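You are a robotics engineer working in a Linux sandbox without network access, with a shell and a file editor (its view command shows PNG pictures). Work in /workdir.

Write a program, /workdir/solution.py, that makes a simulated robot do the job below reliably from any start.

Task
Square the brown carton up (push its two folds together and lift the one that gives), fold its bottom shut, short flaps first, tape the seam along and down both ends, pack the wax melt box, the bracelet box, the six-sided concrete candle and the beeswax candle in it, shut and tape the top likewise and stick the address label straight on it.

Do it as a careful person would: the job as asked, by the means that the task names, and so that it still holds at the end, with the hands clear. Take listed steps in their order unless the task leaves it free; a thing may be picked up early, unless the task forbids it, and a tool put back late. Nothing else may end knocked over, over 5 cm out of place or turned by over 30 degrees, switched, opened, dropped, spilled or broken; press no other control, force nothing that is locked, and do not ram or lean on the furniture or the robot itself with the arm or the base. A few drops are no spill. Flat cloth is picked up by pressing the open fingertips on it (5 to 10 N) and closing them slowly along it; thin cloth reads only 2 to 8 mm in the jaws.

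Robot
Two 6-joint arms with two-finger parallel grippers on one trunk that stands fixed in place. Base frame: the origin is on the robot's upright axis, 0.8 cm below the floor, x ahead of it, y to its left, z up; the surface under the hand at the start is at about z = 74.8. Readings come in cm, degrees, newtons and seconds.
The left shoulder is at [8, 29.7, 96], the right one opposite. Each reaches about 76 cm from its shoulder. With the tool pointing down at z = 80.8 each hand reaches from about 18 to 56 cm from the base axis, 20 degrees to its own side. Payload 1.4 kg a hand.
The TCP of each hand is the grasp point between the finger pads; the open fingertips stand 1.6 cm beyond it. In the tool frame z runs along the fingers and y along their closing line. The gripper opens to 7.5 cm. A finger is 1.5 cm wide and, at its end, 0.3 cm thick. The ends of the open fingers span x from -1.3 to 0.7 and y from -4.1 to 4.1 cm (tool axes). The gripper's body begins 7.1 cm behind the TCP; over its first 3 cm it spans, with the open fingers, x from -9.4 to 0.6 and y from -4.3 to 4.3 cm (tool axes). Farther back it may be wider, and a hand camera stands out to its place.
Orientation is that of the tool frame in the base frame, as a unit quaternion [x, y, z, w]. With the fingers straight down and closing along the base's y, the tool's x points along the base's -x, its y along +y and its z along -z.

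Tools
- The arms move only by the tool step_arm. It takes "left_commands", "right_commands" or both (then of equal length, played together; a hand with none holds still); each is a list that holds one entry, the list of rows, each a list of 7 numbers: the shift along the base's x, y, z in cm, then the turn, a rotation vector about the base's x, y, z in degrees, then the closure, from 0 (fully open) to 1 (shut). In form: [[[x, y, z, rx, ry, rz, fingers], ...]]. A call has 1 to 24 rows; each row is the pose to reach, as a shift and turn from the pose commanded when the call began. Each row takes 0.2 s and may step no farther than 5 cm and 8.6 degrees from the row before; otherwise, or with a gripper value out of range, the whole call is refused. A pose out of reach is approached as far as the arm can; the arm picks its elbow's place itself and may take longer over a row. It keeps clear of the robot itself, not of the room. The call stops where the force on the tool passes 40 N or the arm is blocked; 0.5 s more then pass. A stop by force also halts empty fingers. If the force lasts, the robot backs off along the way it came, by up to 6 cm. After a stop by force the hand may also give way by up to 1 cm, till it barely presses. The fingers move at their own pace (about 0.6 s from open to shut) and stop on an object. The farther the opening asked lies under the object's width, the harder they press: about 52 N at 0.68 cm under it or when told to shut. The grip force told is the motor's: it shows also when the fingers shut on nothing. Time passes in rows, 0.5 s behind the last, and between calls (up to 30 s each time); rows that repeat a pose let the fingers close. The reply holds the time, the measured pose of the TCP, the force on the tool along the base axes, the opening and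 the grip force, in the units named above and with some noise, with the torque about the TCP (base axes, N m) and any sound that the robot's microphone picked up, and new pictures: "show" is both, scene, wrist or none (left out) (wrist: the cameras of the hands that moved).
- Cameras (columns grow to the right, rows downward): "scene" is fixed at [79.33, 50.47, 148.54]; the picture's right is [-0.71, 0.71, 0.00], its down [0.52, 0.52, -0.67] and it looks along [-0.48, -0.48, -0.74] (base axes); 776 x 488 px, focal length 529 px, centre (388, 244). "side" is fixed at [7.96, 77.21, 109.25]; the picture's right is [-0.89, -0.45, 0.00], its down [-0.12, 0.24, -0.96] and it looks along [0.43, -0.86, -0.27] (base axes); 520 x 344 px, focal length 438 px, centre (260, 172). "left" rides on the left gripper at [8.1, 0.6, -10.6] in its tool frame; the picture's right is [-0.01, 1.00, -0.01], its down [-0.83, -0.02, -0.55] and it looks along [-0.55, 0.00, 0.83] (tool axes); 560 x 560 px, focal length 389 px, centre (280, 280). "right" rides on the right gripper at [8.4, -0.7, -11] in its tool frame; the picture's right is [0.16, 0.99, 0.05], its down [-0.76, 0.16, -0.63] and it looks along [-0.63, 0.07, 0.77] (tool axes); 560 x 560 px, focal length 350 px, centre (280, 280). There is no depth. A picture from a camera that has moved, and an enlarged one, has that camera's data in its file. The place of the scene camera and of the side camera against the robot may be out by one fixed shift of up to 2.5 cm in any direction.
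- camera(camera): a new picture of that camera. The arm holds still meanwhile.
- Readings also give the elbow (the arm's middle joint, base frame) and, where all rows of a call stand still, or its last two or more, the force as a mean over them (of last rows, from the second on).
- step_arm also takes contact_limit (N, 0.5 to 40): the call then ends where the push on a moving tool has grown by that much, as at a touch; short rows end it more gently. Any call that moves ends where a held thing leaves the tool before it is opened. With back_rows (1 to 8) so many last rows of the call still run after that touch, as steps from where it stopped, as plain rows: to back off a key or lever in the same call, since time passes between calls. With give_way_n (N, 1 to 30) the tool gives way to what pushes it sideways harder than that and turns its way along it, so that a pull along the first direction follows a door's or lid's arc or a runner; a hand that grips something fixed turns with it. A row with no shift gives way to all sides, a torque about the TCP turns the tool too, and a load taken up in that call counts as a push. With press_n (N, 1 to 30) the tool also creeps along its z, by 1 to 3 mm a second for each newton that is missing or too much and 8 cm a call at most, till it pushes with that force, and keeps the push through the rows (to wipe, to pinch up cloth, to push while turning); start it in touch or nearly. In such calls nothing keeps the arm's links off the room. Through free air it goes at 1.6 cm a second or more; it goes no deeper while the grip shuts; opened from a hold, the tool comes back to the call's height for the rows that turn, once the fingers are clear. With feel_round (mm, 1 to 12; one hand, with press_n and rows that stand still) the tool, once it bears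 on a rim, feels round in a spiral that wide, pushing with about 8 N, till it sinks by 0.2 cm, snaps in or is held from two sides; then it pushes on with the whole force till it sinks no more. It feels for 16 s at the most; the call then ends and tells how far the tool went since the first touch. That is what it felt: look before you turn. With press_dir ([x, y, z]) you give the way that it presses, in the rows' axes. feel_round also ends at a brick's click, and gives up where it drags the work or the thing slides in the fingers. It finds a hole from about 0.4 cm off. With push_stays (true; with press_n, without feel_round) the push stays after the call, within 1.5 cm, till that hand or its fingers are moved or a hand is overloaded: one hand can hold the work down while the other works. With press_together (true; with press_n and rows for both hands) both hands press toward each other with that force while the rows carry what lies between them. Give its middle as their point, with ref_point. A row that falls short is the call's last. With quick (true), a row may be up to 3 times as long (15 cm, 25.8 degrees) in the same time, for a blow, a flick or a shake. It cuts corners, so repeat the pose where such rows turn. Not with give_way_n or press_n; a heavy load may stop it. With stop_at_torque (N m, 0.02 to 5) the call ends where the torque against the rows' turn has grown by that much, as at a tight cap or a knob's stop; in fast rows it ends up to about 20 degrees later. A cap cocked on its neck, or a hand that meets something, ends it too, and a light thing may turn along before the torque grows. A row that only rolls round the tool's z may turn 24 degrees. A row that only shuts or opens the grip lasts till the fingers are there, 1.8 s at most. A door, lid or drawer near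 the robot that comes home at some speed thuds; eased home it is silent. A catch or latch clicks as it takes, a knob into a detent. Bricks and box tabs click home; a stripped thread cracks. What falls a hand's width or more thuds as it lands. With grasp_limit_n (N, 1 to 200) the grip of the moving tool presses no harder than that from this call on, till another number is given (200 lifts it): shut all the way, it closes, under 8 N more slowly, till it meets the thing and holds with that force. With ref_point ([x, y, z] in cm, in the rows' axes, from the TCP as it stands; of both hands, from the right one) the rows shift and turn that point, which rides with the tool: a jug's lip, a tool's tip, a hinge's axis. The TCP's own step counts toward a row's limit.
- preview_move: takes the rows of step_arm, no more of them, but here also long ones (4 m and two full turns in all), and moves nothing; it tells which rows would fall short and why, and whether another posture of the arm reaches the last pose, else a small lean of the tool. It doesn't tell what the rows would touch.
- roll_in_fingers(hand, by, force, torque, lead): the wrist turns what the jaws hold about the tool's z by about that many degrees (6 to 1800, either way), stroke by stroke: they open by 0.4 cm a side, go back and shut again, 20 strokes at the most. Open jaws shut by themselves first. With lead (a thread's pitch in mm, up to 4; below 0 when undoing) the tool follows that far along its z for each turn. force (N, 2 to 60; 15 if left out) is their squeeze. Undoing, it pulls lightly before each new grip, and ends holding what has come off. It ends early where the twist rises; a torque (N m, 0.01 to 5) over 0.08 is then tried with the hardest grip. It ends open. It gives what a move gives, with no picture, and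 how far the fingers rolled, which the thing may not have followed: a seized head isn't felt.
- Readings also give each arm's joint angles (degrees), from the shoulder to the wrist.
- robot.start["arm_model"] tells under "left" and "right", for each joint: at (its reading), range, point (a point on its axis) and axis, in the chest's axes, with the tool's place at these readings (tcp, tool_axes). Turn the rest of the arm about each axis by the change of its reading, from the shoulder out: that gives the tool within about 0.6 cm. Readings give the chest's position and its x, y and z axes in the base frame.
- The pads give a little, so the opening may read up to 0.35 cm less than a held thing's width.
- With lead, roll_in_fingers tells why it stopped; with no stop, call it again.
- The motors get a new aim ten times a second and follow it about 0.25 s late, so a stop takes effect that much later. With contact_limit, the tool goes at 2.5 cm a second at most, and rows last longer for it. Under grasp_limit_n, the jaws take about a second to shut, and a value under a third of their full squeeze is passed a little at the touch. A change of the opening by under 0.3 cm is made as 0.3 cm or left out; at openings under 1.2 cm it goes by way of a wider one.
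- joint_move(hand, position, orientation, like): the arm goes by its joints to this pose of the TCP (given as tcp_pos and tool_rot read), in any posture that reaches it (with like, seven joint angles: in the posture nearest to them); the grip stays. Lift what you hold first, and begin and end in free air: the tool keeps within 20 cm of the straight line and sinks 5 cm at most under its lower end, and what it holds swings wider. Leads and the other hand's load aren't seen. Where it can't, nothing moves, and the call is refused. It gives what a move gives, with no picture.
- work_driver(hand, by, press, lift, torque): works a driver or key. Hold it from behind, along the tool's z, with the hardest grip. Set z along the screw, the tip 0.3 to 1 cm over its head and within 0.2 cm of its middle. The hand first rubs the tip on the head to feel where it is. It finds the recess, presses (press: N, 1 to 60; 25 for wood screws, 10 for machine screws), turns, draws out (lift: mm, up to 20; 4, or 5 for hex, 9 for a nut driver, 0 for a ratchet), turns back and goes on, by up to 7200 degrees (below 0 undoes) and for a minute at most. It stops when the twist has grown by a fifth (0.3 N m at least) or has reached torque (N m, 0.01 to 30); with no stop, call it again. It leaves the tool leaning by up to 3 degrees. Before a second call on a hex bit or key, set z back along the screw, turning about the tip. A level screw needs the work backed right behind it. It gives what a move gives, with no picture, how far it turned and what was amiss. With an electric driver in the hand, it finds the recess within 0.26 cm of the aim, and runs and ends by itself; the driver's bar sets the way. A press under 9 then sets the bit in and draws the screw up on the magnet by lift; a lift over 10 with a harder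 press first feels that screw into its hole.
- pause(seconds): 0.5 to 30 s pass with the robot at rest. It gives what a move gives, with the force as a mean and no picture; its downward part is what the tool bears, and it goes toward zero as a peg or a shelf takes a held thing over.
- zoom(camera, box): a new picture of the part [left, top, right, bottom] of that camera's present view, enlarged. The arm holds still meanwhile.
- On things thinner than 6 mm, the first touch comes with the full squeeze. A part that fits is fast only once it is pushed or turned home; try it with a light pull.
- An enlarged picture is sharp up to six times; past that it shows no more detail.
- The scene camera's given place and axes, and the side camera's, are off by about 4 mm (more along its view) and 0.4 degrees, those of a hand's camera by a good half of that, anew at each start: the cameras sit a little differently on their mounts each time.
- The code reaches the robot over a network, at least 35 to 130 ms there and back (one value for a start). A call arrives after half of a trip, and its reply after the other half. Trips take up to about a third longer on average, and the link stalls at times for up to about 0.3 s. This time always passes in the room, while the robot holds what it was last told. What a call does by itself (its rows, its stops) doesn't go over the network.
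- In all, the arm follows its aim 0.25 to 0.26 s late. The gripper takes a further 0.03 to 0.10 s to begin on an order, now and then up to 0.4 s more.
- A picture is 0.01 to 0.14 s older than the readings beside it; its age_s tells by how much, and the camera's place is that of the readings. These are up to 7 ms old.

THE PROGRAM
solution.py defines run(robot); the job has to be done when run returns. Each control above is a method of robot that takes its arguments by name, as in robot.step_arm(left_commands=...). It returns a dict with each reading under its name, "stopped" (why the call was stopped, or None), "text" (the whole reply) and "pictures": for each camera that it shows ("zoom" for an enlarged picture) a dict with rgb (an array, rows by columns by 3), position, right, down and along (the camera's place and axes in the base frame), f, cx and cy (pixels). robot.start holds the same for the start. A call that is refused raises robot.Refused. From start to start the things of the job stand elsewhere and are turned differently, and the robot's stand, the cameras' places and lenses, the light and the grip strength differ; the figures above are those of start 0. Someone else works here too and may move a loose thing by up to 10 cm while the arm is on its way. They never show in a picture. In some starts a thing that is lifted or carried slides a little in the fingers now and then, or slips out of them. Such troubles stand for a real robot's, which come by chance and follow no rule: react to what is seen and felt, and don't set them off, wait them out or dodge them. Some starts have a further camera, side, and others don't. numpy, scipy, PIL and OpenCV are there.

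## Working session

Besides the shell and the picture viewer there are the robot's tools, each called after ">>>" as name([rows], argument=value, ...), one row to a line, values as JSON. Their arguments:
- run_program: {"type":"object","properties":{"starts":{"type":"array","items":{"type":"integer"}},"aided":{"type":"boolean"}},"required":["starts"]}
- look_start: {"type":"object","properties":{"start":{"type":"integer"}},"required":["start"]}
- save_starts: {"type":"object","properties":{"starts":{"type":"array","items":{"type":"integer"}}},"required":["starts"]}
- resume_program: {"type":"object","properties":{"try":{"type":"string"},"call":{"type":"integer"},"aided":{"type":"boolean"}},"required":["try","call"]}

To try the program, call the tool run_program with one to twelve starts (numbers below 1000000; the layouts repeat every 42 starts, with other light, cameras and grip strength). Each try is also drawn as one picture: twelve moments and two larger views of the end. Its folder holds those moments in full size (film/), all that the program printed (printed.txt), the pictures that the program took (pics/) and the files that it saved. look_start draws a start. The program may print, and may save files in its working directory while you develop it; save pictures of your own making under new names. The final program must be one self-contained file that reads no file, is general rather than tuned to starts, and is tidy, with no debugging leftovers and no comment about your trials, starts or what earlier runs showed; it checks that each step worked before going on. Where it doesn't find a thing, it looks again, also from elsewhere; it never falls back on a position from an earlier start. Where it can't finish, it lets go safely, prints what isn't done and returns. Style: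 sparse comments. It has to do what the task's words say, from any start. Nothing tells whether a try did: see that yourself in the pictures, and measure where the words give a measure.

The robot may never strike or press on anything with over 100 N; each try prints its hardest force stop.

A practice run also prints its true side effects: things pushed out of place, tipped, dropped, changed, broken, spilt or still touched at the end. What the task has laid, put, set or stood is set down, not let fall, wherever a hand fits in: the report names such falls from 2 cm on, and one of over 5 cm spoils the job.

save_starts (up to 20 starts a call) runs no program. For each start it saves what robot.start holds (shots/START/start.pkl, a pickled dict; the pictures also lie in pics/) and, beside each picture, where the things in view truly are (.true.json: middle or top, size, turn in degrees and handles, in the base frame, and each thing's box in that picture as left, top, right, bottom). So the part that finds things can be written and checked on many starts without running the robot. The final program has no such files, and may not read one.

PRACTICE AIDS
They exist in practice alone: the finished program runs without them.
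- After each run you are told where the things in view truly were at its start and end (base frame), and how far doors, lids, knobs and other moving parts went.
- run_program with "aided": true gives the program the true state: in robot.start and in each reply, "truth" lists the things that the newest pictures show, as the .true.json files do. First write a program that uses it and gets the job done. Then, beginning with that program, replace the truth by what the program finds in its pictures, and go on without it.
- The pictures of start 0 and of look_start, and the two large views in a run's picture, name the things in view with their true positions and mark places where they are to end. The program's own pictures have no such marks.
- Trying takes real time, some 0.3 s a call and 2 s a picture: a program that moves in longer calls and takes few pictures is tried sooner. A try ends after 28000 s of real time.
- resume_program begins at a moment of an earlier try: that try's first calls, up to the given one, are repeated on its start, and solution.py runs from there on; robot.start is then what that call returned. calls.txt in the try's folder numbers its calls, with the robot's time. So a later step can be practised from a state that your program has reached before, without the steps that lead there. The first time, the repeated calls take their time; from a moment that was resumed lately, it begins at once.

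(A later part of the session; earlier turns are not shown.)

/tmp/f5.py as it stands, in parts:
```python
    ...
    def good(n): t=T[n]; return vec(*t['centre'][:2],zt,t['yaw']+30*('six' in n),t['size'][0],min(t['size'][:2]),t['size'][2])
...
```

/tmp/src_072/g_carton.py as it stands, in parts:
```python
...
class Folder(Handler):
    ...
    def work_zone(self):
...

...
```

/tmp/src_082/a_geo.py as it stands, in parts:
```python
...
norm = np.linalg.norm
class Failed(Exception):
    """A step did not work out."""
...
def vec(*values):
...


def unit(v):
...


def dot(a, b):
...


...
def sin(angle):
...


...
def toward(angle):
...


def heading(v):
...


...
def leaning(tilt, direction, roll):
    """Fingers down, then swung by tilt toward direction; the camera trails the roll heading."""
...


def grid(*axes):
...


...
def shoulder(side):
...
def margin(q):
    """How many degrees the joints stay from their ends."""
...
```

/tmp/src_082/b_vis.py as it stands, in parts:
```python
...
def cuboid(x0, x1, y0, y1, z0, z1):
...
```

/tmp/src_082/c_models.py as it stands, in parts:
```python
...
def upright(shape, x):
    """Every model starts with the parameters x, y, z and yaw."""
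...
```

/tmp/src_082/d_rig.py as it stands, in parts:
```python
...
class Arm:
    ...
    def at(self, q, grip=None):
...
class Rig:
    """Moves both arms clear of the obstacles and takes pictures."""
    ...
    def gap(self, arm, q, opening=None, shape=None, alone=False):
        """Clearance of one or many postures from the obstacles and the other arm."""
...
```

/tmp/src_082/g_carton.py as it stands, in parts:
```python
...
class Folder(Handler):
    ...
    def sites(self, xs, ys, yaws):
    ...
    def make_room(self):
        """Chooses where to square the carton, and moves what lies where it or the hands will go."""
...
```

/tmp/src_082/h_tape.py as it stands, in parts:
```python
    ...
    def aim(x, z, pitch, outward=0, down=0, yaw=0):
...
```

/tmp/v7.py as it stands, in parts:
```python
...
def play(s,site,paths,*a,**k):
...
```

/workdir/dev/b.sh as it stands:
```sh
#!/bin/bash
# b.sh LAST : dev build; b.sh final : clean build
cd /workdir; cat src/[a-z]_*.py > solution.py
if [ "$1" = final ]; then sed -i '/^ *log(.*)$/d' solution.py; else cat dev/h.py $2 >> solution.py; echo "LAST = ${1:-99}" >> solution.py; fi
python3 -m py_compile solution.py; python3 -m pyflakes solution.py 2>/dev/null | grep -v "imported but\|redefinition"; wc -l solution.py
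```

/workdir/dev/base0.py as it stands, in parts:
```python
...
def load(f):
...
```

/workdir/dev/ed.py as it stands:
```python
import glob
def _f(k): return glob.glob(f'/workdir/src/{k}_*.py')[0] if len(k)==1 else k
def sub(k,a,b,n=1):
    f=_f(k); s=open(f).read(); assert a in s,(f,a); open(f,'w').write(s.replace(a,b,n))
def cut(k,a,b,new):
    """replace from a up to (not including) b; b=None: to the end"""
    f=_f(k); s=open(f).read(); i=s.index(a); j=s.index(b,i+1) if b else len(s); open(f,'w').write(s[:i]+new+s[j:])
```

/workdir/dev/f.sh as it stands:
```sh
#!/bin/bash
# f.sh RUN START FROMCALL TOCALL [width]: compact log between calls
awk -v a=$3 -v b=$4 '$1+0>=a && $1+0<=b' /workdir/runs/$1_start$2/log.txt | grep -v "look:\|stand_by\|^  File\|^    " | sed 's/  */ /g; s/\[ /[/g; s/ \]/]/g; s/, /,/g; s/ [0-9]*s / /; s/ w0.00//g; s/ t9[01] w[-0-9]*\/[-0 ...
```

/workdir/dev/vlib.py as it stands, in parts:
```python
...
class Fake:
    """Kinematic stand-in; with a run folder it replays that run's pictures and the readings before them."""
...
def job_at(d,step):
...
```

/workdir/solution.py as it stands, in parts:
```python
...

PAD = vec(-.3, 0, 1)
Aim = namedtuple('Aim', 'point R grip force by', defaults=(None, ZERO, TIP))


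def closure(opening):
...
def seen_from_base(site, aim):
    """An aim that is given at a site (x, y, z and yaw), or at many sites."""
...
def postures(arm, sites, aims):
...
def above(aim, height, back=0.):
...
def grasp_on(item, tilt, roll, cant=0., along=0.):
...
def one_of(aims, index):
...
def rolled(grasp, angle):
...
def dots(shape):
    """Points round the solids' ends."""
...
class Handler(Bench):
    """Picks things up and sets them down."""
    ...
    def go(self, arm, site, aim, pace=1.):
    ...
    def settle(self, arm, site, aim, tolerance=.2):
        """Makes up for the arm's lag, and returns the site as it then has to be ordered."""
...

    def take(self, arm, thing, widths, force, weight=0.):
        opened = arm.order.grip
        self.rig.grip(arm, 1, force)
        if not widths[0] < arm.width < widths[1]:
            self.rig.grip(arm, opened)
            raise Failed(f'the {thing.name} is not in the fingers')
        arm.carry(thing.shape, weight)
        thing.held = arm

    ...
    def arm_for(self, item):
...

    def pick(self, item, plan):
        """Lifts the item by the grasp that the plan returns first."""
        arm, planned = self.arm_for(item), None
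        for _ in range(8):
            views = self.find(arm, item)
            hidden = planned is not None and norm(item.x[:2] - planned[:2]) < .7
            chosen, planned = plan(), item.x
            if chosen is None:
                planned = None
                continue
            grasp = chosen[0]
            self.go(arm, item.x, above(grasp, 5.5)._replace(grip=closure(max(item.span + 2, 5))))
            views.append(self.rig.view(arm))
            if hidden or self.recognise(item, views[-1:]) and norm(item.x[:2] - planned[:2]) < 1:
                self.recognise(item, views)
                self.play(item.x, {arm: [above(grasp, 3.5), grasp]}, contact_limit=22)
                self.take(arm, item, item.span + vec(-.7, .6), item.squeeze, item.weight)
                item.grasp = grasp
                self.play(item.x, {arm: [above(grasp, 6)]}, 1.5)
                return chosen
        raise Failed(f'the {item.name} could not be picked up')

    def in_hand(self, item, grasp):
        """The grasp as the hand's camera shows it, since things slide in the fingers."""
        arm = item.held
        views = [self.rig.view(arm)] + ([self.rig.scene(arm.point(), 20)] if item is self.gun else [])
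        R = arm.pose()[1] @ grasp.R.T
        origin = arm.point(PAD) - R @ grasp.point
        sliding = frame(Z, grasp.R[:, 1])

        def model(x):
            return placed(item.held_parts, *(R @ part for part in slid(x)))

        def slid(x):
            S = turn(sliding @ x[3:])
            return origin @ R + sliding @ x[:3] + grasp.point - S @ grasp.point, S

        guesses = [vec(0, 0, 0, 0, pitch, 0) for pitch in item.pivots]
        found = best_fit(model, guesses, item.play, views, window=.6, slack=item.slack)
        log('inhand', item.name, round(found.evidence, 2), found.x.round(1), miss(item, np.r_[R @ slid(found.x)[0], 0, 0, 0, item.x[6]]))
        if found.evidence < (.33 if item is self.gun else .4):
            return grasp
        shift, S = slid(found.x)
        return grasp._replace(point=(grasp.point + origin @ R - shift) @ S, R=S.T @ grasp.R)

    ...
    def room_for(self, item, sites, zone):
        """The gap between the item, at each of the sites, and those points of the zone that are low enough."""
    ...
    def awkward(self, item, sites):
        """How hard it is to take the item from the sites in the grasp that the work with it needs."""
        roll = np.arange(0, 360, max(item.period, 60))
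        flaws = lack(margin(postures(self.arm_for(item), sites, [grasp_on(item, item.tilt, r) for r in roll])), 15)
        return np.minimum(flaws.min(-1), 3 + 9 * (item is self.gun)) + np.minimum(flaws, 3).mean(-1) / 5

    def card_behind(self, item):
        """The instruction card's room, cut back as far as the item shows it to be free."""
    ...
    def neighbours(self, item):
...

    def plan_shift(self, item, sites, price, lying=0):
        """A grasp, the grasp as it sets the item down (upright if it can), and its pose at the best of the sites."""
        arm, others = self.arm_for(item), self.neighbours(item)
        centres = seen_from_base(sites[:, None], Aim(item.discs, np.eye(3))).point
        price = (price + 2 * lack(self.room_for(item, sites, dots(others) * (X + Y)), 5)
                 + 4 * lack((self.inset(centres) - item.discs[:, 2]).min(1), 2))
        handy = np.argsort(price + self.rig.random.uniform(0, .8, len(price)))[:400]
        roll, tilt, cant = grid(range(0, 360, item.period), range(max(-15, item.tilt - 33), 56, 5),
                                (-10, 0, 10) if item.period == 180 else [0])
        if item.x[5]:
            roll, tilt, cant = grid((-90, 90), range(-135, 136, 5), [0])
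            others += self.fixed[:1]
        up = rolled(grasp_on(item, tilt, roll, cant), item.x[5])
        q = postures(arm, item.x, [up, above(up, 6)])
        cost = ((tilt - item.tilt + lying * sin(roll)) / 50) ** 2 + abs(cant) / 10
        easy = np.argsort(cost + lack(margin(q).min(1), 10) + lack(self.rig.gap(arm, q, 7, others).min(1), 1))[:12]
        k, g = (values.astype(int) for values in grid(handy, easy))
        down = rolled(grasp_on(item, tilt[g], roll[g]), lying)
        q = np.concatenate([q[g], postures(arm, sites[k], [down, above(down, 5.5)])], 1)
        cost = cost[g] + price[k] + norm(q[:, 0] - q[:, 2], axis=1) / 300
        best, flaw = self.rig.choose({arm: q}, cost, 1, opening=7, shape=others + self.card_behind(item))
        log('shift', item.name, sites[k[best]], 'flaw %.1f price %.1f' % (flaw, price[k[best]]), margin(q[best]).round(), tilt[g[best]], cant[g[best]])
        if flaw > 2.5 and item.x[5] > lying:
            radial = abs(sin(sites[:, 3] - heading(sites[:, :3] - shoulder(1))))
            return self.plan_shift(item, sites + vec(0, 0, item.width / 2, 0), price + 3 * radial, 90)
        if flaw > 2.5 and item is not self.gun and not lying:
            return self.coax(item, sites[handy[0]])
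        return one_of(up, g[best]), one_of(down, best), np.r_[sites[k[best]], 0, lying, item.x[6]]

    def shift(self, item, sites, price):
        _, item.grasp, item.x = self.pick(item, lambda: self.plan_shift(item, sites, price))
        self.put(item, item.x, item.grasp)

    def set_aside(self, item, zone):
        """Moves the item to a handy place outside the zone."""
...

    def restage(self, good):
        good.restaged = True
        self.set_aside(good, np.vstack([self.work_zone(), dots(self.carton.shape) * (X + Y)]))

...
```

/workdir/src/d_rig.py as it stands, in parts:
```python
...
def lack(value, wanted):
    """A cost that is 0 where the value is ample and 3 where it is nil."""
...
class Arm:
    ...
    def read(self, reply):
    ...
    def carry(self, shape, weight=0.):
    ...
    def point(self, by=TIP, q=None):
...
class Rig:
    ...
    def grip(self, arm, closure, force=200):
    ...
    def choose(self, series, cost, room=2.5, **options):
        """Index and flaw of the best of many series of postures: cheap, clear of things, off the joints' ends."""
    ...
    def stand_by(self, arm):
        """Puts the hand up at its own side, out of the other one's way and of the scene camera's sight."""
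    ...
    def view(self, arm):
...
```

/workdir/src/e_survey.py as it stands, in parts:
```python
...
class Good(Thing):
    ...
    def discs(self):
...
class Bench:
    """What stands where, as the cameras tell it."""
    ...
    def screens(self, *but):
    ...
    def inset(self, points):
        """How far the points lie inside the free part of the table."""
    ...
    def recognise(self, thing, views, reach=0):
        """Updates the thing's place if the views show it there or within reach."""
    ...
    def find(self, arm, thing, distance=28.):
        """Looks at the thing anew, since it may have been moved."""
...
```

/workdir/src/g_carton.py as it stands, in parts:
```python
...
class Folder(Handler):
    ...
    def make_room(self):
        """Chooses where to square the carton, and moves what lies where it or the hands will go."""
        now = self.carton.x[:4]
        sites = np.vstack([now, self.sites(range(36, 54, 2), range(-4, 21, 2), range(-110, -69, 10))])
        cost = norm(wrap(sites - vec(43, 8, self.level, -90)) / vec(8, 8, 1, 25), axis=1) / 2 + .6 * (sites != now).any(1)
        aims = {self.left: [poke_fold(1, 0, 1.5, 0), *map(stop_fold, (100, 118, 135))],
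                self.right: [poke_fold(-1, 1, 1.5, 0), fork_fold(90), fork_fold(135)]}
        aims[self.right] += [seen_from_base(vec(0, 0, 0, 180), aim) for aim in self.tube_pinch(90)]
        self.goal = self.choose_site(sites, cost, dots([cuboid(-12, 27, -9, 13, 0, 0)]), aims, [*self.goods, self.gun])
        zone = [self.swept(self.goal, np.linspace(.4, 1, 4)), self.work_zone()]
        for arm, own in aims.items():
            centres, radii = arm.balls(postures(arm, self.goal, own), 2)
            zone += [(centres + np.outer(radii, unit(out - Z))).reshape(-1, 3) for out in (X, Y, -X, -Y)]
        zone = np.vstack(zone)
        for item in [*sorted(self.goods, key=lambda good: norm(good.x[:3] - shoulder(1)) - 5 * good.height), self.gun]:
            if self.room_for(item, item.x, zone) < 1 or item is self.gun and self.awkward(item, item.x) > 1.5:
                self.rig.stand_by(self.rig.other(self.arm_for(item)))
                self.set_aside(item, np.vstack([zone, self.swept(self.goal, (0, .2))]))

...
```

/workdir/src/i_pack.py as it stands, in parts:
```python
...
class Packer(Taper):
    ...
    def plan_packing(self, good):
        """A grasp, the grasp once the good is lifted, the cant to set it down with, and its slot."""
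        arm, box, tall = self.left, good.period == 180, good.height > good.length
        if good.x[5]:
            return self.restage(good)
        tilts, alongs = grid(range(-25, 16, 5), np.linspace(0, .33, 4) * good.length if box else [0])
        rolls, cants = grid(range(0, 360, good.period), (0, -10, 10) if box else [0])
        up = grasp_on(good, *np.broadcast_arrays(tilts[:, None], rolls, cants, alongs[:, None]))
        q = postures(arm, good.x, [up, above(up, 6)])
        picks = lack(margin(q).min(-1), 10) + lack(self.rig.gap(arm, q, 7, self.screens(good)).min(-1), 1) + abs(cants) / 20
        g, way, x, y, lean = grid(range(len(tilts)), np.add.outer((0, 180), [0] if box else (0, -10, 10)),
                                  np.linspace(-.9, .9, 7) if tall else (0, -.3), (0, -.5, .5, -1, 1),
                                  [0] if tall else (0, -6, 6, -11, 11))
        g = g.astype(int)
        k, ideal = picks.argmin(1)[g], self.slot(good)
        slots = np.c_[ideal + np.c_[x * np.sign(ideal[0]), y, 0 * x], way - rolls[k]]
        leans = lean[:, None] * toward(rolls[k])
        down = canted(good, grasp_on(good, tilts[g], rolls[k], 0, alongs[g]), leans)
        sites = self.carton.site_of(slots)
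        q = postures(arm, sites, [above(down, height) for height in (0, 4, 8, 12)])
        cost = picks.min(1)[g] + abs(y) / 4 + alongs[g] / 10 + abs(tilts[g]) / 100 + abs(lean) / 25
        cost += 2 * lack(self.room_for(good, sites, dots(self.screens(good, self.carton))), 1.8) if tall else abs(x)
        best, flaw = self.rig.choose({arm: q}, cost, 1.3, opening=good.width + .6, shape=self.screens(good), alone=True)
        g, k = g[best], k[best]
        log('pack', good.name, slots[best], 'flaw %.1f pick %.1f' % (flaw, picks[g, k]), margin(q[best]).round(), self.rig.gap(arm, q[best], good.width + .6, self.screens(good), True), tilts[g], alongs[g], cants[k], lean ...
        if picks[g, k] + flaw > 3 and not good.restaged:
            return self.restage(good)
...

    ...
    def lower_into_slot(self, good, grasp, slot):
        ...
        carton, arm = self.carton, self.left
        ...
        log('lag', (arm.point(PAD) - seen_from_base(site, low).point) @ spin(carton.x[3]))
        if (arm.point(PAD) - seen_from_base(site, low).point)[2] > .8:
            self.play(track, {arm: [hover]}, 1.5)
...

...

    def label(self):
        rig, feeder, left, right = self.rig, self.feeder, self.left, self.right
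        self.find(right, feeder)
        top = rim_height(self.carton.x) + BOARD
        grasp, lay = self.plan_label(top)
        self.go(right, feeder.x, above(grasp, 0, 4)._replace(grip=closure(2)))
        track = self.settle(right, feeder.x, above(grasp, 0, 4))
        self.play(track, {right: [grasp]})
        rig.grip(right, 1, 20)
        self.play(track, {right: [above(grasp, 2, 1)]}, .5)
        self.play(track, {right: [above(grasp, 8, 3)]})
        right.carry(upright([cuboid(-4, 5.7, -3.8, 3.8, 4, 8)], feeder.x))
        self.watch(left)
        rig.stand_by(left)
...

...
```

```bash
cd /workdir; cat > /tmp/e.py <<'E'
exec(open('/workdir/dev/ed.py').read())
cut('f',"    def pick(self, item, plan):","    def in_hand",'''    def still_there(self, item, view):
        before = item.x
        return self.recognise(item, [view]) and norm((item.x - before)[:2]) < 1

    def pick(self, item, plan):
        """Lifts the item by the grasp that the plan returns first; the plan returns nothing if it has moved things."""
        arm, planned = self.arm_for(item), None
        for _ in range(8):
            views = self.find(arm, item)
            hidden = planned is not None and norm(item.x[:2] - planned[:2]) < .7
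            chosen, planned = plan(), item.x
            if chosen is None:
                planned = None
                continue
            grasp = chosen[0]
            self.go(arm, item.x, above(grasp, 5.5)._replace(grip=closure(max(item.span + 2, 5))))
            views.append(self.rig.view(arm))
            if not (hidden or self.still_there(item, views[-1])):
                continue
            self.recognise(item, views)
            site = item.x
            self.play(site, {arm: [above(grasp, 3.5), grasp]}, contact_limit=22)
            log('down', self.short_of(arm, site, grasp))
            if self.short_of(arm, site, grasp) < .8 and (hidden or self.still_there(item, self.rig.view(arm))):
                item.x, item.grasp = site, grasp
                self.take(arm, item, item.span + vec(-.7, .6), item.squeeze, item.weight)
            self.play(site, {arm: [above(grasp, 6)]}, 1.5)
            if item.held:
                return chosen
        raise Failed(f'the {item.name} could not be picked up')

''')
sub('f',"""    def take(self, arm, thing""","""    def short_of(self, arm, site, aim):
        return (arm.point(aim.by) - seen_from_base(site, aim).point)[2]

    def take(self, arm, thing""")
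sub('i',"""        if (arm.point(PAD) - seen_from_base(site, low).point)[2] > .8:""","""        if self.short_of(arm, site, low) > .8:""")
cut('f',"    def plan_shift(","    def shift(",'''    def grasp_flaws(self, item, sites, grasps, others):
        """How far each grasp lacks reach or room, with the item at each of the sites."""
        arm = self.arm_for(item)
        q = postures(arm, sites[..., None, :], [grasps, above(grasps, 6)])
        return lack(margin(q).min(-1), 10) + lack(self.rig.gap(arm, q, 7, others).min(-1), 1)

    def plan_shift(self, item, sites, price, lying=0):
        """A grasp, the grasp as it sets the item down (upright if it can), and its pose at the best of the sites."""
        arm, others, box = self.arm_for(item), self.neighbours(item), item.period == 180
        centres = seen_from_base(sites[:, None], Aim(item.discs, np.eye(3))).point
        price = (price + 2 * lack(self.room_for(item, sites, dots(others) * (X + Y)), 5)
                 + 4 * lack((self.inset(centres) - item.discs[:, 2]).min(1), 2))
        handy = np.argsort(price + self.rig.random.uniform(0, .8, len(price)))[:400]
        roll, tilt, cant, along = grid(range(0, 360, item.period), range(max(-20, item.tilt - 33), 56, 5),
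                                       (-10, 0, 10) if box else [0], (0, -item.length / 4) if box else [0])
        if item.x[5]:
            roll, tilt, cant, along = grid((-90, 90), range(-135, 136, 5), [0], [0])
            others += self.fixed[:1]
        up = rolled(grasp_on(item, tilt, roll, cant, along), item.x[5])
        cost = ((tilt - item.tilt + lying * sin(roll)) / 50) ** 2 + abs(cant) / 10 - along / 3
        easy = np.argsort(cost + self.grasp_flaws(item, item.x, up, others))[:12]
        k, g = (values.astype(int) for values in grid(handy, easy))
        down = rolled(grasp_on(item, tilt[g], roll[g], 0, along[g]), lying)
        q = np.concatenate([postures(arm, item.x, [up, above(up, 6)])[g], postures(arm, sites[k], [down, above(down, 5.5)])], 1)
        cost = cost[g] + price[k] + norm(q[:, 0] - q[:, 2], axis=1) / 300
        best, flaw = self.rig.choose({arm: q}, cost, 1, opening=7, shape=others + self.card_behind(item))
        log('shift', item.name, sites[k[best]], 'flaw %.1f price %.1f' % (flaw, price[k[best]]), margin(q[best]).round(), tilt[g[best]], cant[g[best]], along[g[best]])
        if flaw > 2.5 and item.x[5] > lying:
            radial = abs(sin(sites[:, 3] - heading(sites[:, :3] - shoulder(1))))
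            return self.plan_shift(item, sites + vec(0, 0, item.width / 2, 0), price + 3 * radial, 90)
        if flaw > 2.5 and item is not self.gun and not lying and (self.clear_lane(item) or self.coax(item, up)):
            return None
        if flaw > HOPELESS:
            raise Failed(f'the {item.name} is out of reach')
        return one_of(up, g[best]), one_of(down, best), np.r_[sites[k[best]], 0, lying, item.x[6]]

''')
cut('f',"    def restage(",None,'''    def restage(self, good, *zones):
        good.restaged = True
        self.set_aside(good, np.vstack([self.work_zone(), dots(self.carton.shape) * (X + Y), *zones]))

    def clear_lane(self, good):
        """Moves one of the goods that lie beside this one or between it and the arm, if there is any."""
        inward = unit(shoulder(1) - good.x[:3])
        lane = np.vstack([(dots(good.shape) + step * inward) * (X + Y) for step in (0, 4, 8)])
        for other in self.goods:
            if other is not good and other.packed is None and not other.restaged and self.room_for(other, other.x, lane) < 1.5:
                self.restage(other, lane)
                return True
        return False

    def coax(self, good, grasps):
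        """Draws a good with a fingertip to where one of the grasps does better, if there is such a way."""
        arm, others, box = self.left, self.neighbours(good), good.period == 180
        way, offset = grid(range(90, 450, np.clip(good.period, 30, 90)), (-.3, 0, .3) if box else [0])
        size = vec(good.length if box else good.width, good.width, 0)
        touch = (toward(way) / 2 + offset[:, None] * toward(way + 90)) * size + 1.3 * Z
        after = good.x[:4] + np.c_[-3.5 * toward(way + good.x[3]), 10 * dot(touch, toward(way + 90))]
        flaws = np.sqrt(self.grasp_flaws(good, np.vstack([good.x[:4], after]), grasps, others).min(1))
        gain = flaws[0] - flaws[1:] - lack(self.room_for(good, after, dots(others)) + 1, 1.5) - lack(self.inset(after[:, :3]), 3)
        k, out, tilt, direction, roll = grid(range(len(way)), (1.2, 3.2), (0, 15, 30, 40, 50, 58),
                                             range(-60, 61, 20), range(-112, 113, 28))
        k, direction = k.astype(int), direction + heading(good.x[:3] - shoulder(1)) - good.x[3]
        R, outward = leaning(tilt, direction, direction + roll), toward(way[k])
        aims = [Aim(touch[k] + outward * vec(far)[..., None] + up * Z, R, 1)
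                for far, up in ((out, good.height + .7), (out, 0), (-2.5, 0), (-1.5, good.height + 2))]
        cost = (tilt / 60) ** 2 + (roll / 120) ** 2 - out / 2 - 2 * gain[k]
        best, flaw = self.rig.choose({arm: postures(arm, good.x, aims)}, cost, 1, opening=0,
                                     shape=others + self.fixed[:1] + self.card_behind(good))
        log('coax', flaw, way[k[best]], offset[k[best]], out[best], tilt[best], direction[best] + good.x[3], roll[best], 'gain', gain[k[best]].round(1), flaws[0].round(1))
        if flaw > 5 or gain[k[best]] < 0:
            return False
        aims = [one_of(aim, best) for aim in aims]
        self.go(arm, good.x, aims[0])
        self.play(good.x, {arm: aims[1:]}, .7)
        return True
''')
sub('f',"PAD = vec(-.3, 0, 1)\n","PAD = vec(-.3, 0, 1)\nHOPELESS = 14\n")
sub('i',"""        q = postures(arm, good.x, [up, above(up, 6)])
        picks = lack(margin(q).min(-1), 10) + lack(self.rig.gap(arm, q, 7, self.screens(good)).min(-1), 1) + abs(cants) / 20
""","""        picks = self.grasp_flaws(good, good.x, up, self.screens(good)) + abs(cants) / 20
""")
sub('i',"        if picks[g, k] + flaw > 3 and not good.restaged:","        if picks[g, k] + flaw > 3 and not good.restaged or picks[g, k] > HOPELESS:")
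sub('i',"""        self.go(right, feeder.x, above(grasp, 0, 4)._replace(grip=closure(2)))
        track = self.settle(right, feeder.x, above(grasp, 0, 4))
        self.play(track, {right: [grasp]})
        rig.grip(right, 1, 20)
        self.play(track, {right: [above(grasp, 2, 1)]}, .5)
        self.play(track, {right: [above(grasp, 8, 3)]})
        right.carry(upright([cuboid(-4, 5.7, -3.8, 3.8, 4, 8)], feeder.x))
""","""        self.take_label(grasp)
""")
sub('i',"""    def label(self):
        rig, feeder, left, right = self.rig, self.feeder, self.left, self.right
        self.find(right, feeder)
""","""    def take_label(self, grasp):
        arm, site = self.right, self.feeder.x
        ready = above(grasp, 0, 4)._replace(grip=closure(2 + self.rig.attempt / 2))
        self.go(arm, site, ready)
        track = self.settle(arm, site, ready)
        self.play(track, {arm: [grasp]})
        self.rig.grip(arm, 1, 20)
        if arm.width < .01:
            self.rig.grip(arm, ready.grip)
            self.play(track, {arm: [ready]})
            raise Failed('the label is not in the fingers')
        self.play(track, {arm: [above(grasp, 2, 1)]}, .5)
        self.play(track, {arm: [above(grasp, 8, 3)]})
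        arm.carry(upright([cuboid(-4, 5.7, -3.8, 3.8, 4, 8)], site))

    def label(self):
        rig, left, right = self.rig, self.left, self.right
        self.find(right, self.feeder)
""")
E
python3 /tmp/e.py; dev/b.sh; cat > /tmp/cx.py <<'E'
import sys
exec(open('/workdir/dev/vlib.py').read())
d='/workdir/runs/082_start26'
def mk():
    j=job_at(d,10); f=Fake(start=pickle.load(open(d+'/start.pkl','rb'))); j.rig.robot=f; f.rig=j.rig; return j
Bench.recognise=lambda *a,**k:True
Rig.view=lambda *a:None; Rig.scene=lambda *a:None
Handler.in_hand=lambda s,i,g:g
_take=Handler.take
Handler.take=lambda s,arm,th,w,*a:_take(s,arm,th,(-1,9),*a)
def log(*a):
    if not a: return
    print(*a)
    if a[0]=='coax':
        fr=sys._getframe(1).f_locals
        if not(fr['flaw']>5 or fr['gain'][fr['k'][fr['best']]]<0): pend.append((fr['good'],fr['after'][fr['k'][fr['best']]]))
pend=[]
_c=Handler.coax
def cx(s,*a):
    r=_c(s,*a)
    for g,x in pend: g.x=np.r_[x,g.x[4:]]
    pend.clear(); return r
Handler.coax=cx
for gi,x in ((0,None),(2,(58.1,22.9,35)),(0,(69.2,30.1,77.7)),(3,(58,22,0)),(3,(72,12,0)),(1,(38,19,60)),(2,(60,4,0)),(0,(57,0,60))):
    j=mk(); j.rig.stand_by(j.right); g=j.goods[gi]
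    if x: g.x[[0,1,3]]=x
    print('##',g.name,g.x[:4],[o.x[:2].round() for o in j.goods]); t=time.time()
    try: j.restage(g)
    except Failed as e: print('FAILED',e)
    print(time.time()-t)
E
python3 /tmp/cx.py
```

```text
2466 solution.py
## wax melt box [71.6   8.85 74.61 56.94] [array([72.,  9.]), array([58., 34.]), array([48., 38.]), array([47., 47.])]
shift wax melt box [56.   46.   74.61 90.  ] flaw 89.1 price 0.5 [-35. -37.  33.  27.] 35.0 -10.0 -2.037969202613552
coax 4.930210993502149 360.0 -0.3 3.2 58.0 -37.86958623661111 -28.0 gain 2.4 9.4
shift wax melt box [56.   46.   74.61 90.  ] flaw 49.3 price 0.5 [-23. -25.  33.  30.] 45.0 -10.0 -2.037969202613552
coax 6.828979368715094 360.0 0.0 1.2 40.0 -20.712767153992132 112.0 gain 0.3 7.0
FAILED the wax melt box is out of reach
6.371031284332275
## concrete candle [58.1  22.9  74.61 35.  ] [array([72.,  9.]), array([58., 34.]), array([58., 23.]), array([47., 47.])]
shift concrete candle [42.   32.   74.61 15.  ] flaw 5.8 price 0.1 [23. 17. 36. 27.] -20.0 0.0 0.0
coax 0.16949807271887038 270.0 0.0 1.2 50.0 -67.76025845702294 56.0 gain 2.4 2.4
shift concrete candle [42.   32.   74.61 15.  ] flaw 0.0 price 0.1 [25. 20. 40. 30.] -15.0 0.0 0.0
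down 2.842170943040401e-14
2.3686232566833496
## wax melt box [69.2  30.1  74.61 77.7 ] [array([69., 30.]), array([58., 34.]), array([48., 38.]), array([47., 47.])]
shift wax melt box [56.   46.   74.61 90.  ] flaw 36.3 price 0.5 [-22. -24.  34.  29.] 40.0 -10.0 -2.037969202613552
shift bracelet box [ 58.    42.    74.61 300.  ] flaw 0.0 price 0.2 [52. 48. 20. 13.] 25.0 0.0 0.0
down 2.842170943040401e-14
shift wax melt box [66.   32.   74.61 45.  ] flaw 34.9 price 1.8 [-22. -24.  35.  33.] 45.0 -10.0 0.0
coax 0.0 180.0 -0.3 3.2 40.0 -39.90934219668067 0.0 gain 5.8 5.9
shift wax melt box [66.   32.   74.61 45.  ] flaw 0.5 price 1.8 [11.  6. 42. 40.] 50.0 -10.0 0.0
down 2.842170943040401e-14
2.607578754425049
## beeswax candle [58.   22.   74.61  0.  ] [array([72.,  9.]), array([58., 34.]), array([48., 38.]), array([58., 22.])]
shift beeswax candle [48.   50.   74.61 15.  ] flaw 7.6 price 0.1 [15.  3. 17.  7.] -20.0 0.0 0.0
coax 0.7081592206756177 330.0 0.0 3.2 50.0 -48.74616226255521 84.0 gain 0.8 2.8
shift beeswax candle [48.   48.   74.61 15.  ] flaw 3.8 price 0.1 [17.  5. 19.  9.] -10.0 0.0 0.0
coax 0.013013385109340397 330.0 0.0 3.2 50.0 -67.27345031769563 56.0 gain 0.8 1.9
shift beeswax candle [46.   50.   74.61 15.  ] flaw 1.4 price 0.1 [23. 11. 21. 11.] -5.0 0.0 0.0
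down -2.842170943040401e-14
10.15986442565918
## beeswax candle [72.   12.   74.61  0.  ] [array([72.,  9.]), array([58., 34.]), array([48., 38.]), array([72., 12.])]
shift beeswax candle [46.   52.   74.61 15.  ] flaw 0.1 price 0.1 [14.  8. 33. 33.] 55.0 0.0 0.0
down -1.4210854715202004e-14
0.8999378681182861
## bracelet box [38.   19.   74.61 60.  ] [array([72.,  9.]), array([38., 19.]), array([48., 38.]), array([47., 47.])]
shift bracelet box [58.   34.   74.61 90.  ] flaw 1.5 price 0.1 [21. 25. 18. 10.] 20.0 -10.0 0.0
down 0.0
0.9807088375091553
## concrete candle [60.    4.   74.61  0.  ] [array([72.,  9.]), array([58., 34.]), array([60.,  4.]), array([47., 47.])]
shift concrete candle [46.   34.   74.61 75.  ] flaw 13.3 price 0.1 [18.  8. 41. 41.] 30.0 0.0 0.0
coax 15.33456819484963 90.0 0.0 1.2 40.0 -65.70995378081126 56.0 gain 0.6 3.6
down -2.842170943040401e-14
3.3616034984588623
## wax melt box [57.    0.   74.61 60.  ] [array([57.,  0.]), array([58., 34.]), array([48., 38.]), array([47., 47.])]
shift wax melt box [56.   46.   74.61 90.  ] flaw 46.5 price 0.5 [-17. -19.   7. -10.] 5.0 -10.0 0.0
coax 10.909113575073478 360.0 -0.3 1.2 30.0 -50.46554491945989 28.0 gain 0.1 6.8
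FAILED the wax melt box is out of reach
4.838006019592285
```

```bash
cd /workdir; cat > /tmp/e.py <<'E'
exec(open('/workdir/dev/ed.py').read())
sub('f',"np.minimum(flaws.min(-1), 3 + 9 * (item is self.gun))","np.minimum(flaws.min(-1), 12)")
sub('g',"< 1 or item is self.gun and self.awkward(item, item.x) > 1.5:","< 1 or self.awkward(item, item.x) > (1.5 if item is self.gun else 4):")
sub('g','''and moves what lies where it or the hands will go."""''','''and moves what lies in the way or will be hard to get at."""''')
E
python3 /tmp/e.py; dev/b.sh; sed -e '/^for gi,x in/,$d' -e 's/job_at(d,10)/job_at(d,1)/' /tmp/cx.py > /tmp/cx2.py; cat >> /tmp/cx2.py <<'E'
_l=log
def log(*a):
    if a and a[0] in('shift','coax'):
        print('  ',*a)
        if a[0]=='coax':
            fr=sys._getframe(1).f_locals
            if not(fr['flaw']>5 or fr['gain'][fr['k'][fr['best']]]<0): pend.append((fr['good'],fr['after'][fr['k'][fr['best']]]))
for s in sys.argv[1:]:
    d='/workdir/runs/'+s; j=mk(); t=time.time(); print('##',s,[o.x[[0,1,3]].round().tolist() for o in j.goods],j.carton.x[:4])
    try: j.make_room()
    except Failed as e: print('FAILED',e)
    print('  awkward',[round(float(j.awkward(g,g.x)),1) for g in j.goods],round(time.time()-t))
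E
python3 /tmp/cx2.py 082_start26 082_start87 082_start31 082_start24 081_start62 081_start58; ls -d runs/*_start54 runs/*_start59
```

```text
2466 solution.py
## 082_start26 [[72.0, 9.0, 57.0], [58.0, 34.0, 10.0], [48.0, 38.0, 18.0], [47.0, 47.0, 2.0]] [  51.24    7.49   74.61 -106.18]
   shift bracelet box [58.   32.   74.61 90.  ] flaw 0.0 price 0.1 [32. 25. 18.  9.] 15.0 0.0 0.0
   shift wax melt box [ 44.    28.    74.61 330.  ] flaw 63.1 price 0.2 [-35. -36.   3.   4.] 55.0 -10.0 0.0
   coax 0.18041556081364185 270.0 -0.3 3.2 58.0 -37.86958623661111 -56.0 gain 7.9 7.9
   shift wax melt box [ 44.    28.    74.61 315.  ] flaw 0.0 price 0.4 [17. 14. 14. 16.] 50.0 -10.0 0.0
   shift tape gun [ 66.   -40.    77.51 300.  ] flaw 0.3 price 5.4 [26. 26. 36. 36.] 55.0 0.0 0.0
  awkward [0.3, 0.0, 0.2, 0.2] 2
## 082_start87 [[69.0, 30.0, 77.0], [56.0, 25.0, 103.0], [45.0, 21.0, -9.0], [41.0, 44.0, 2.0]] [ 47.19  -0.37  74.77 -71.02]
   shift concrete candle [50.   40.   74.77 30.  ] flaw 0.0 price 0.1 [37. 26. 30. 21.] -5.0 0.0 0.0
   shift bracelet box [ 58.    32.    74.77 105.  ] flaw 0.0 price 0.9 [ 9.  9. 15. 14.] -5.0 0.0 0.0
   shift wax melt box [38.   32.   74.77 90.  ] flaw 42.0 price 0.5 [-22. -24.   6.   6.] 35.0 -10.0 -1.991712862905133
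   shift bracelet box [52.   26.   74.77 90.  ] flaw 0.0 price 0.0 [15. 13. 23. 23.] -5.0 0.0 0.0
   shift wax melt box [60.   38.   74.77 75.  ] flaw 34.7 price 0.4 [-22. -24.  28.  23.] 40.0 -10.0 0.0
   coax 0.0 180.0 -0.3 3.2 30.0 -0.28235707534700794 0.0 gain 5.9 5.9
   shift wax melt box [60.   36.   74.77 75.  ] flaw 0.0 price 0.6 [15. 11. 31. 27.] 50.0 -10.0 -1.991712862905133
   shift tape gun [ 46.   -46.    77.67 285.  ] flaw 0.0 price 0.0 [37. 40. 32. 35.] 45.0 0.0 0.0
  awkward [0.4, 0.0, 0.2, 0.2] 3
## 082_start31 [[54.0, 30.0, 82.0], [34.0, 26.0, 18.0], [62.0, 30.0, 30.0], [44.0, 26.0, -1.0]] [ 46.42   3.97  74.86 -91.92]
   shift beeswax candle [40.   38.   74.86 30.  ] flaw 0.0 price 0.1 [11. 11. 24. 24.] -5.0 0.0 0.0
   shift concrete candle [50.   44.   74.86 60.  ] flaw 0.0 price 0.1 [27. 19. 57. 50.] 25.0 0.0 0.0
   shift wax melt box [ 58.    34.    74.86 105.  ] flaw 0.0 price 0.2 [28. 18. 18. 13.] -5.0 0.0 0.0
   shift tape gun [ 44.   -46.    77.76 285.  ] flaw 0.0 price 0.0 [46. 48. 27. 30.] 40.0 0.0 0.0
  awkward [0.3, 0.3, 0.2, 0.2] 2
## 082_start24 [[49.0, 20.0, 47.0], [63.0, 27.0, 80.0], [43.0, 31.0, 45.0], [38.0, 18.0, -1.0]] [ 47.33   2.41  74.1  -87.67]
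   shift beeswax candle [36.  38.  74.1 15. ] flaw 0.0 price 0.1 [38. 26. 41. 30.] -5.0 0.0 0.0
   shift concrete candle [46.  40.  74.1 45. ] flaw 0.0 price 0.1 [46. 35. 34. 33.] -5.0 0.0 0.0
   shift wax melt box [ 56.   42.   74.1 105. ] flaw 0.0 price 0.1 [32. 22. 20. 13.] -5.0 0.0 0.0
   shift bracelet box [36.  26.  74.1 60. ] flaw 2.0 price 0.0 [12.  2. 20. 24.] 25.0 -10.0 0.0
   shift tape gun [ 56. -34.  77.   0.] flaw 0.0 price 0.0 [13. 16. 32. 34.] 40.0 0.0 0.0
  awkward [0.0, 0.0, 0.2, 0.2] 2
## 081_start62 [[67.0, 3.0, 78.0], [47.0, 34.0, 40.0], [59.0, 37.0, 27.0], [39.0, 44.0, -1.0]] [  47.06    9.63   73.85 -100.17]
   shift bracelet box [50.   44.   73.85 60.  ] flaw 0.0 price 0.2 [31. 21. 21. 11.] -5.0 0.0 0.0
   shift wax melt box [ 36.    30.    73.85 270.  ] flaw 55.5 price 1.5 [-32. -33.   1.   1.] 45.0 10.0 0.0
   coax 0.0 270.0 0.3 3.2 50.0 -24.199741955218883 -84.0 gain 7.5 7.5
   shift wax melt box [ 60.    26.    73.85 105.  ] flaw 0.3 price 1.8 [14. 10. 27. 24.] 50.0 0.0 -2.168226317908152
   shift tape gun [ 50.   -36.    76.75   0.  ] flaw 0.0 price 0.0 [16. 19. 17. 19.] 40.0 0.0 0.0
  awkward [0.7, 0.3, 1.3, 0.2] 2
## 081_start58 [[60.0, 28.0, 58.0], [48.0, 22.0, 44.0], [63.0, 11.0, 32.0], [49.0, 37.0, 3.0]] [ 39.9    3.37  74.54 -76.57]
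   shift beeswax candle [48.   42.   74.54  0.  ] flaw 0.0 price 0.1 [24. 12. 25. 15.] -5.0 0.0 0.0
   shift bracelet box [38.   42.   74.54 90.  ] flaw 0.0 price 0.0 [36. 26. 42. 40.] 0.0 0.0 0.0
   shift concrete candle [36.   26.   74.54  0.  ] flaw 0.0 price 0.1 [29. 23. 12. 17.] 35.0 0.0 0.0
   shift tape gun [ 46.   -44.    77.44 300.  ] flaw 0.0 price 0.0 [12. 17. 27. 31.] 30.0 0.0 0.0
  awkward [2.7, 0.0, 0.2, 0.2] 1
runs/076_start54
runs/080_start54
runs/080_start59
runs/081_start59
```

```bash
cd /workdir; cat src/h_tape.py | sed -n '1,125p'; dev/f.sh 082 30 530 546 210 | sed 's/ C\[.*T[0-9,-]*//'
```

```text
# ---------------------------------------------------------------- taping and turning over

END = LONG / 2 + BOARD + ROLLER_RADIUS
# Roller along the seam and above the top, the gun's pitch, push outward and downward, the gun's yaw.
TAPE_START = ((END + 2.5, 3, 37), (END + 2.5, -1.2, 45, 0, 0, -8), (END + 1.8, -4.8, 55, 0, 0, -14))
TAPE_FAR_END = ((END + .5, -5, 58, -7, 0, -15), (END + .4, -3.2, 57, -7, 0, -13), (END + .3, -1.5, 55, -7, 0, -9))
TAPE_FAR_EDGE = ((END, .1, 52, -7, -1, -6), (END - .4, 1.1, 49, -6, 0, -3), (END - 1.8, 1.4, 46, -4.5, 3))
TAPE_TOP = tuple((x, ROLLER_RADIUS - .3, pitch, -pull, 6) for x, pitch, pull in (
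    (8.6, 45, 3.5), (8.6, 45, 1), (5.5, 44, 4.5), (2, 43, 4.5), (-2, 40, 4.5), (-5.5, 35, 4.5), (-9, 31, 4.5), (-9, 31, 1)))
TAPE_NEAR_EDGE = ((-10.3, .9, 30, -3, 4), (-END, .6, 30, -2, 1), (-END - .1, -.4, 30))
TAPE_NEAR_END = ((-END + .3, -.8, 30, 6, 1), (-END + .3, -2.6, 29, 7.5, 2), (-END + .3, -4.5, 28, 7.5, 3))
TAPE_CUT = ((-END + .6, -4.5, 40, 7.5, 2), (-END + .8, -4.5, 50, 7, 2), (-END + .4, -4.5, 58, 6, 3))
TAPE_OFF = ((-15.5, -5, 52),)
PIVOT = vec(-3.5, 0, 1.6 - TALL / 2)


def roll_tape(grasp, top, stages):
    """Aims for the gun's roller on the lengthwise carton."""
    def aim(x, z, pitch, outward=0, down=0, yaw=0):
        G = spin(yaw) @ turn(pitch * Y) @ turn(90 * X)
        return Aim(vec(x, 0, top + z), G @ grasp.R, None, vec(outward, 0, -down), PAD + (ROLLER - grasp.point) @ grasp.R)

    return [aim(*stage) for stage in stages]


class Taper(Folder):
    def taping_site(self, rim):
        sites = self.sites(np.arange(42, 54), np.arange(-7, 4), range(18, 40, 3))
        counter = span_short_flaps(rim, 0, 1.5, 0) if rim < TALL + 2 else back_wall(rim, 2.5)
        stages = TAPE_START + TAPE_NEAR_EDGE + TAPE_NEAR_END + TAPE_OFF
        aims = {self.left: [push_left_flap(rim, -2, .5), counter, push_left_flap(rim, 5.6, 0, 0, 25)],
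                self.right: [pinch_right_flap(rim), push_right_flap(rim, .4, 4.8), hold_right_flap(rim, -4, 1),
                             *roll_tape(grasp_on(self.gun, self.gun.tilt, 0), rim, stages)]}
        cost = norm((sites - vec(47, -2, self.level, 28)) / vec(10, 10, 1, 20), axis=1)
        return self.choose_site(sites, cost, .85 * FOOTPRINT, aims, [self.gun])

    def take_gun(self):
        gun, site = self.gun, self.carton.x
        self.sounds = []
        grasp, = self.pick(gun, lambda: [grasp_on(gun, gun.tilt, 0)])
        self.go(self.right, site, roll_tape(grasp, rim_height(site) + BOARD, TAPE_START)[0], .7)
        gun.grasp = self.in_hand(gun, grasp)

    def run_tape(self):
        """Up the far end, along the seam and down the near end, while the left hand holds the carton."""
        rig, gun, grasp, left, right = self.rig, self.gun, self.gun.grasp, self.left, self.right
        site, rim = self.carton.x, rim_height(self.carton.x)
        hold, track = partial(push_left_flap, rim + .1), site[:4].copy()

        def roll(stages, face=ZERO, speed=.6):
            """Keeps to the seam, and takes the face that the roller presses on to be where it is felt."""
            rig.heard = ''
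            for aim in roll_tape(grasp, rim + BOARD, stages):
                self.play(track, {right: [aim]}, speed, swing=3)
                S = spin(site[3])
                off = (right.point(aim.by) - site[:3]) @ S - aim.point
                shift = (track - site[:4])[:3] @ S * (1 - face) + .8 * off * face - .6 * off * Y
                track[:3] = site[:3] + S @ np.clip(shift, -1.2, 1.2)
                log('roller', *roller_state(self, grasp), shift.round(1))
            return rig.heard

        roll(TAPE_START, speed=1)
        self.play(self.seat, {left: [hold(-2.4, -.5, 18, ahead=2, roll=28)]})
        self.sounds.append(roll(TAPE_FAR_END, X))
        track[:3] -= .6 * toward(site[3] + 90)
        roll(TAPE_FAR_EDGE)
        roll(TAPE_TOP[:2], Z)
        self.play(self.seat, {left: [hold(-2.4, .6, 2, roll=28), hold(-1, 1.5, roll=28)]}, 1.5)
        self.play(site, {left: [hold(5.6, 1.5, 0, 60, -1), hold(5.6, 0, 12, 60, -1)]}, 1.5)
        self.sounds.append(roll(TAPE_TOP[2:], Z))
        self.play(site, {left: [hold(5.6, 1.5, 0, 60, -1), hold(5.6, 1.5, 0, 25, 0), hold(5.6, -.3, 15, 25, 0)]})
        roll(TAPE_NEAR_EDGE)
        self.sounds.append(roll(TAPE_NEAR_END, X).partition('snap')[0])
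        roll(TAPE_CUT)
        roll(TAPE_OFF, speed=1.5)
        self.play(site, {left: [hold(5.6, 2, 0, 25, 0), hold(13, 6, 0, 25, 0)]}, 2)
        self.put(gun, gun.x[:4], grasp)
        log('sounds', self.sounds)

    def tape_has_run(self):
        return sum('rip' in heard and 'snap' not in heard for heard in self.sounds) == 3

    def seam_is_covered(self):
        carton, self.taped = self.carton, True
        carton.x[LEFT_FLAP:FAR_FLAP + 1] = 90
        top = rim_height(carton.x) + BOARD
        strip = partial(upright, [cuboid(-LONG / 2 - BOARD, LONG / 2 + BOARD, -2.4, 2.4, top, top + .01)])
        with suppress(Failed):
            views = self.watch(*self.rig.arms)
            found = fit(strip, carton.x[:4], (1, 1, 0, 3), views)
            log('strip', found.evidence, (found.x[:3] - carton.x[:3]) @ spin(carton.x[3]), found.x[3] - carton.x[3])
            if found.evidence > .35 and norm(found.x[:3] - carton.x[:3]) < 1.8:
                return True
        self.taped = False
        return False

    def tape(self):
        if not self.tape_has_run():
            self.run_tape()
        if not self.tape_has_run():
            raise Failed('the tape did not run off in one piece')
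        if not self.seam_is_covered():
            raise Failed('the tape does not cover the seam')

    def prepare_to_tape_again(self):
        if not (self.sounds and self.seam_is_covered()):
            self.watch(*self.rig.arms)
            self.fold_long_flaps()
        elif self.tape_has_run():
            return
        else:
            self.seat = self.carton.x
            self.go(self.left, self.seat, push_left_flap(rim_height(self.seat), -2.4, 2, roll=28))
        self.take_gun()

    def put_gun_back(self):
        """As near to where it lay at first as the carton allows."""
        def distance(sites):
            return norm(wrap(sites - self.gun_home) / vec(3, 3, 1, 20), axis=-1)

        self.rig.stand_by(self.left)
        if distance(self.gun.x[:4]) > 1:
            sites = self.gun_home + np.stack(grid(range(-12, 13), range(-20, 5), [0], range(-30, 31, 10)), -1)
530 roll:1860 R[23.9 -14.8 96.6] F[1 -6 -6] w2.18 m11 rip
530 roller [-12.3 -0.4 -1.5] 29 true [-12.2 1.1 -1.6] 29 2 88 f [8 3 -2] [-0.5 0.5 -0.6]
531 roll:1860 R[23.8 -14.6 94.4] F[-5 -4 0] w2.18 m10 rip
531 roller [-12.3 -0.2 -3.7] 29 true [-12.1 1.3 -3.7] 29 2 88 f [14 5 -6] [-0.4 0.7 -0.6]
532 roll:1860 R[23.6 -14.6 91.9] F[-3 -5 -2] w2.18 m8 rip,snap,rip
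532 roller [-12.4 -0.1 -6.] 29 true [-12.1 1.5 -6.1] 29 2 88 f [6 1 -1] [-0.5 0.7 -0.6]
533 roll:1860 R[25.9 -12.7 95.2] F[-11 -2 -7] w2.19 m18 
533 roller [-12. -0. -5.5] 40 true [-12. 1.4 -5.7] 41 2 89 f [10 3 -4] [-0.5 0.8 -0.6]
534 roll:1860 R[28.1 -10.8 97.4] F[-14 -3 -6] w2.19 m23 gap2.8 snap
534 roller [-11.9 0.1 -5.3] 50 true [-12.4 1.4 -5.7] 52 2 90 f [10 3 -5] [-0.5 0.7 -0.6]
535 roll:1860 R[29.7 -9.7 98.6] F[-12 -3 -4] w2.19 m29 gap1.6 
535 roller [-12.2 0.2 -5.2] 58 true [-12.4 1.2 -5.3] 58 3 91 f [7 2 -5] [-0.5 0.6 -0.6]
536 roll:1860 R[25.5 -13.2 97.] F[3 1 -3] w2.19 m25 
536 roller [-16.1 -0.2 -6.] 52 true [-16. 1.2 -6.2] 53 2 89 f [1 2 -1] [-0.5 0.7 -0.6]
537 run_tape:1882 L[39.1 10.3 91.6] F[5 -4 1] m45 
539 put:1237 R[43.3 -42.3 81.1] F[0 1 0] w2.18 m17 
541 inhand tape gun 0.52 [0. 0. -0. -0. 1.4 -0.4] ERR[0.3 0. 0.5] -43
542 put:1239 R[43.5 -42.4 76.4] F[0 1 1] w2.18 m15 
543 release:1185 R[44.5 -42.7 77.1] F[1 0 1] w4.98 m15 
544 put:1241 R[43.4 -42.4 81.1] F[0 0 -4] w4.98 m17 
544 sounds ['riprip','ripsnap,ripriprip','ripriprip,']
544 !!TROUBLE the tape did not run off in one piece
```

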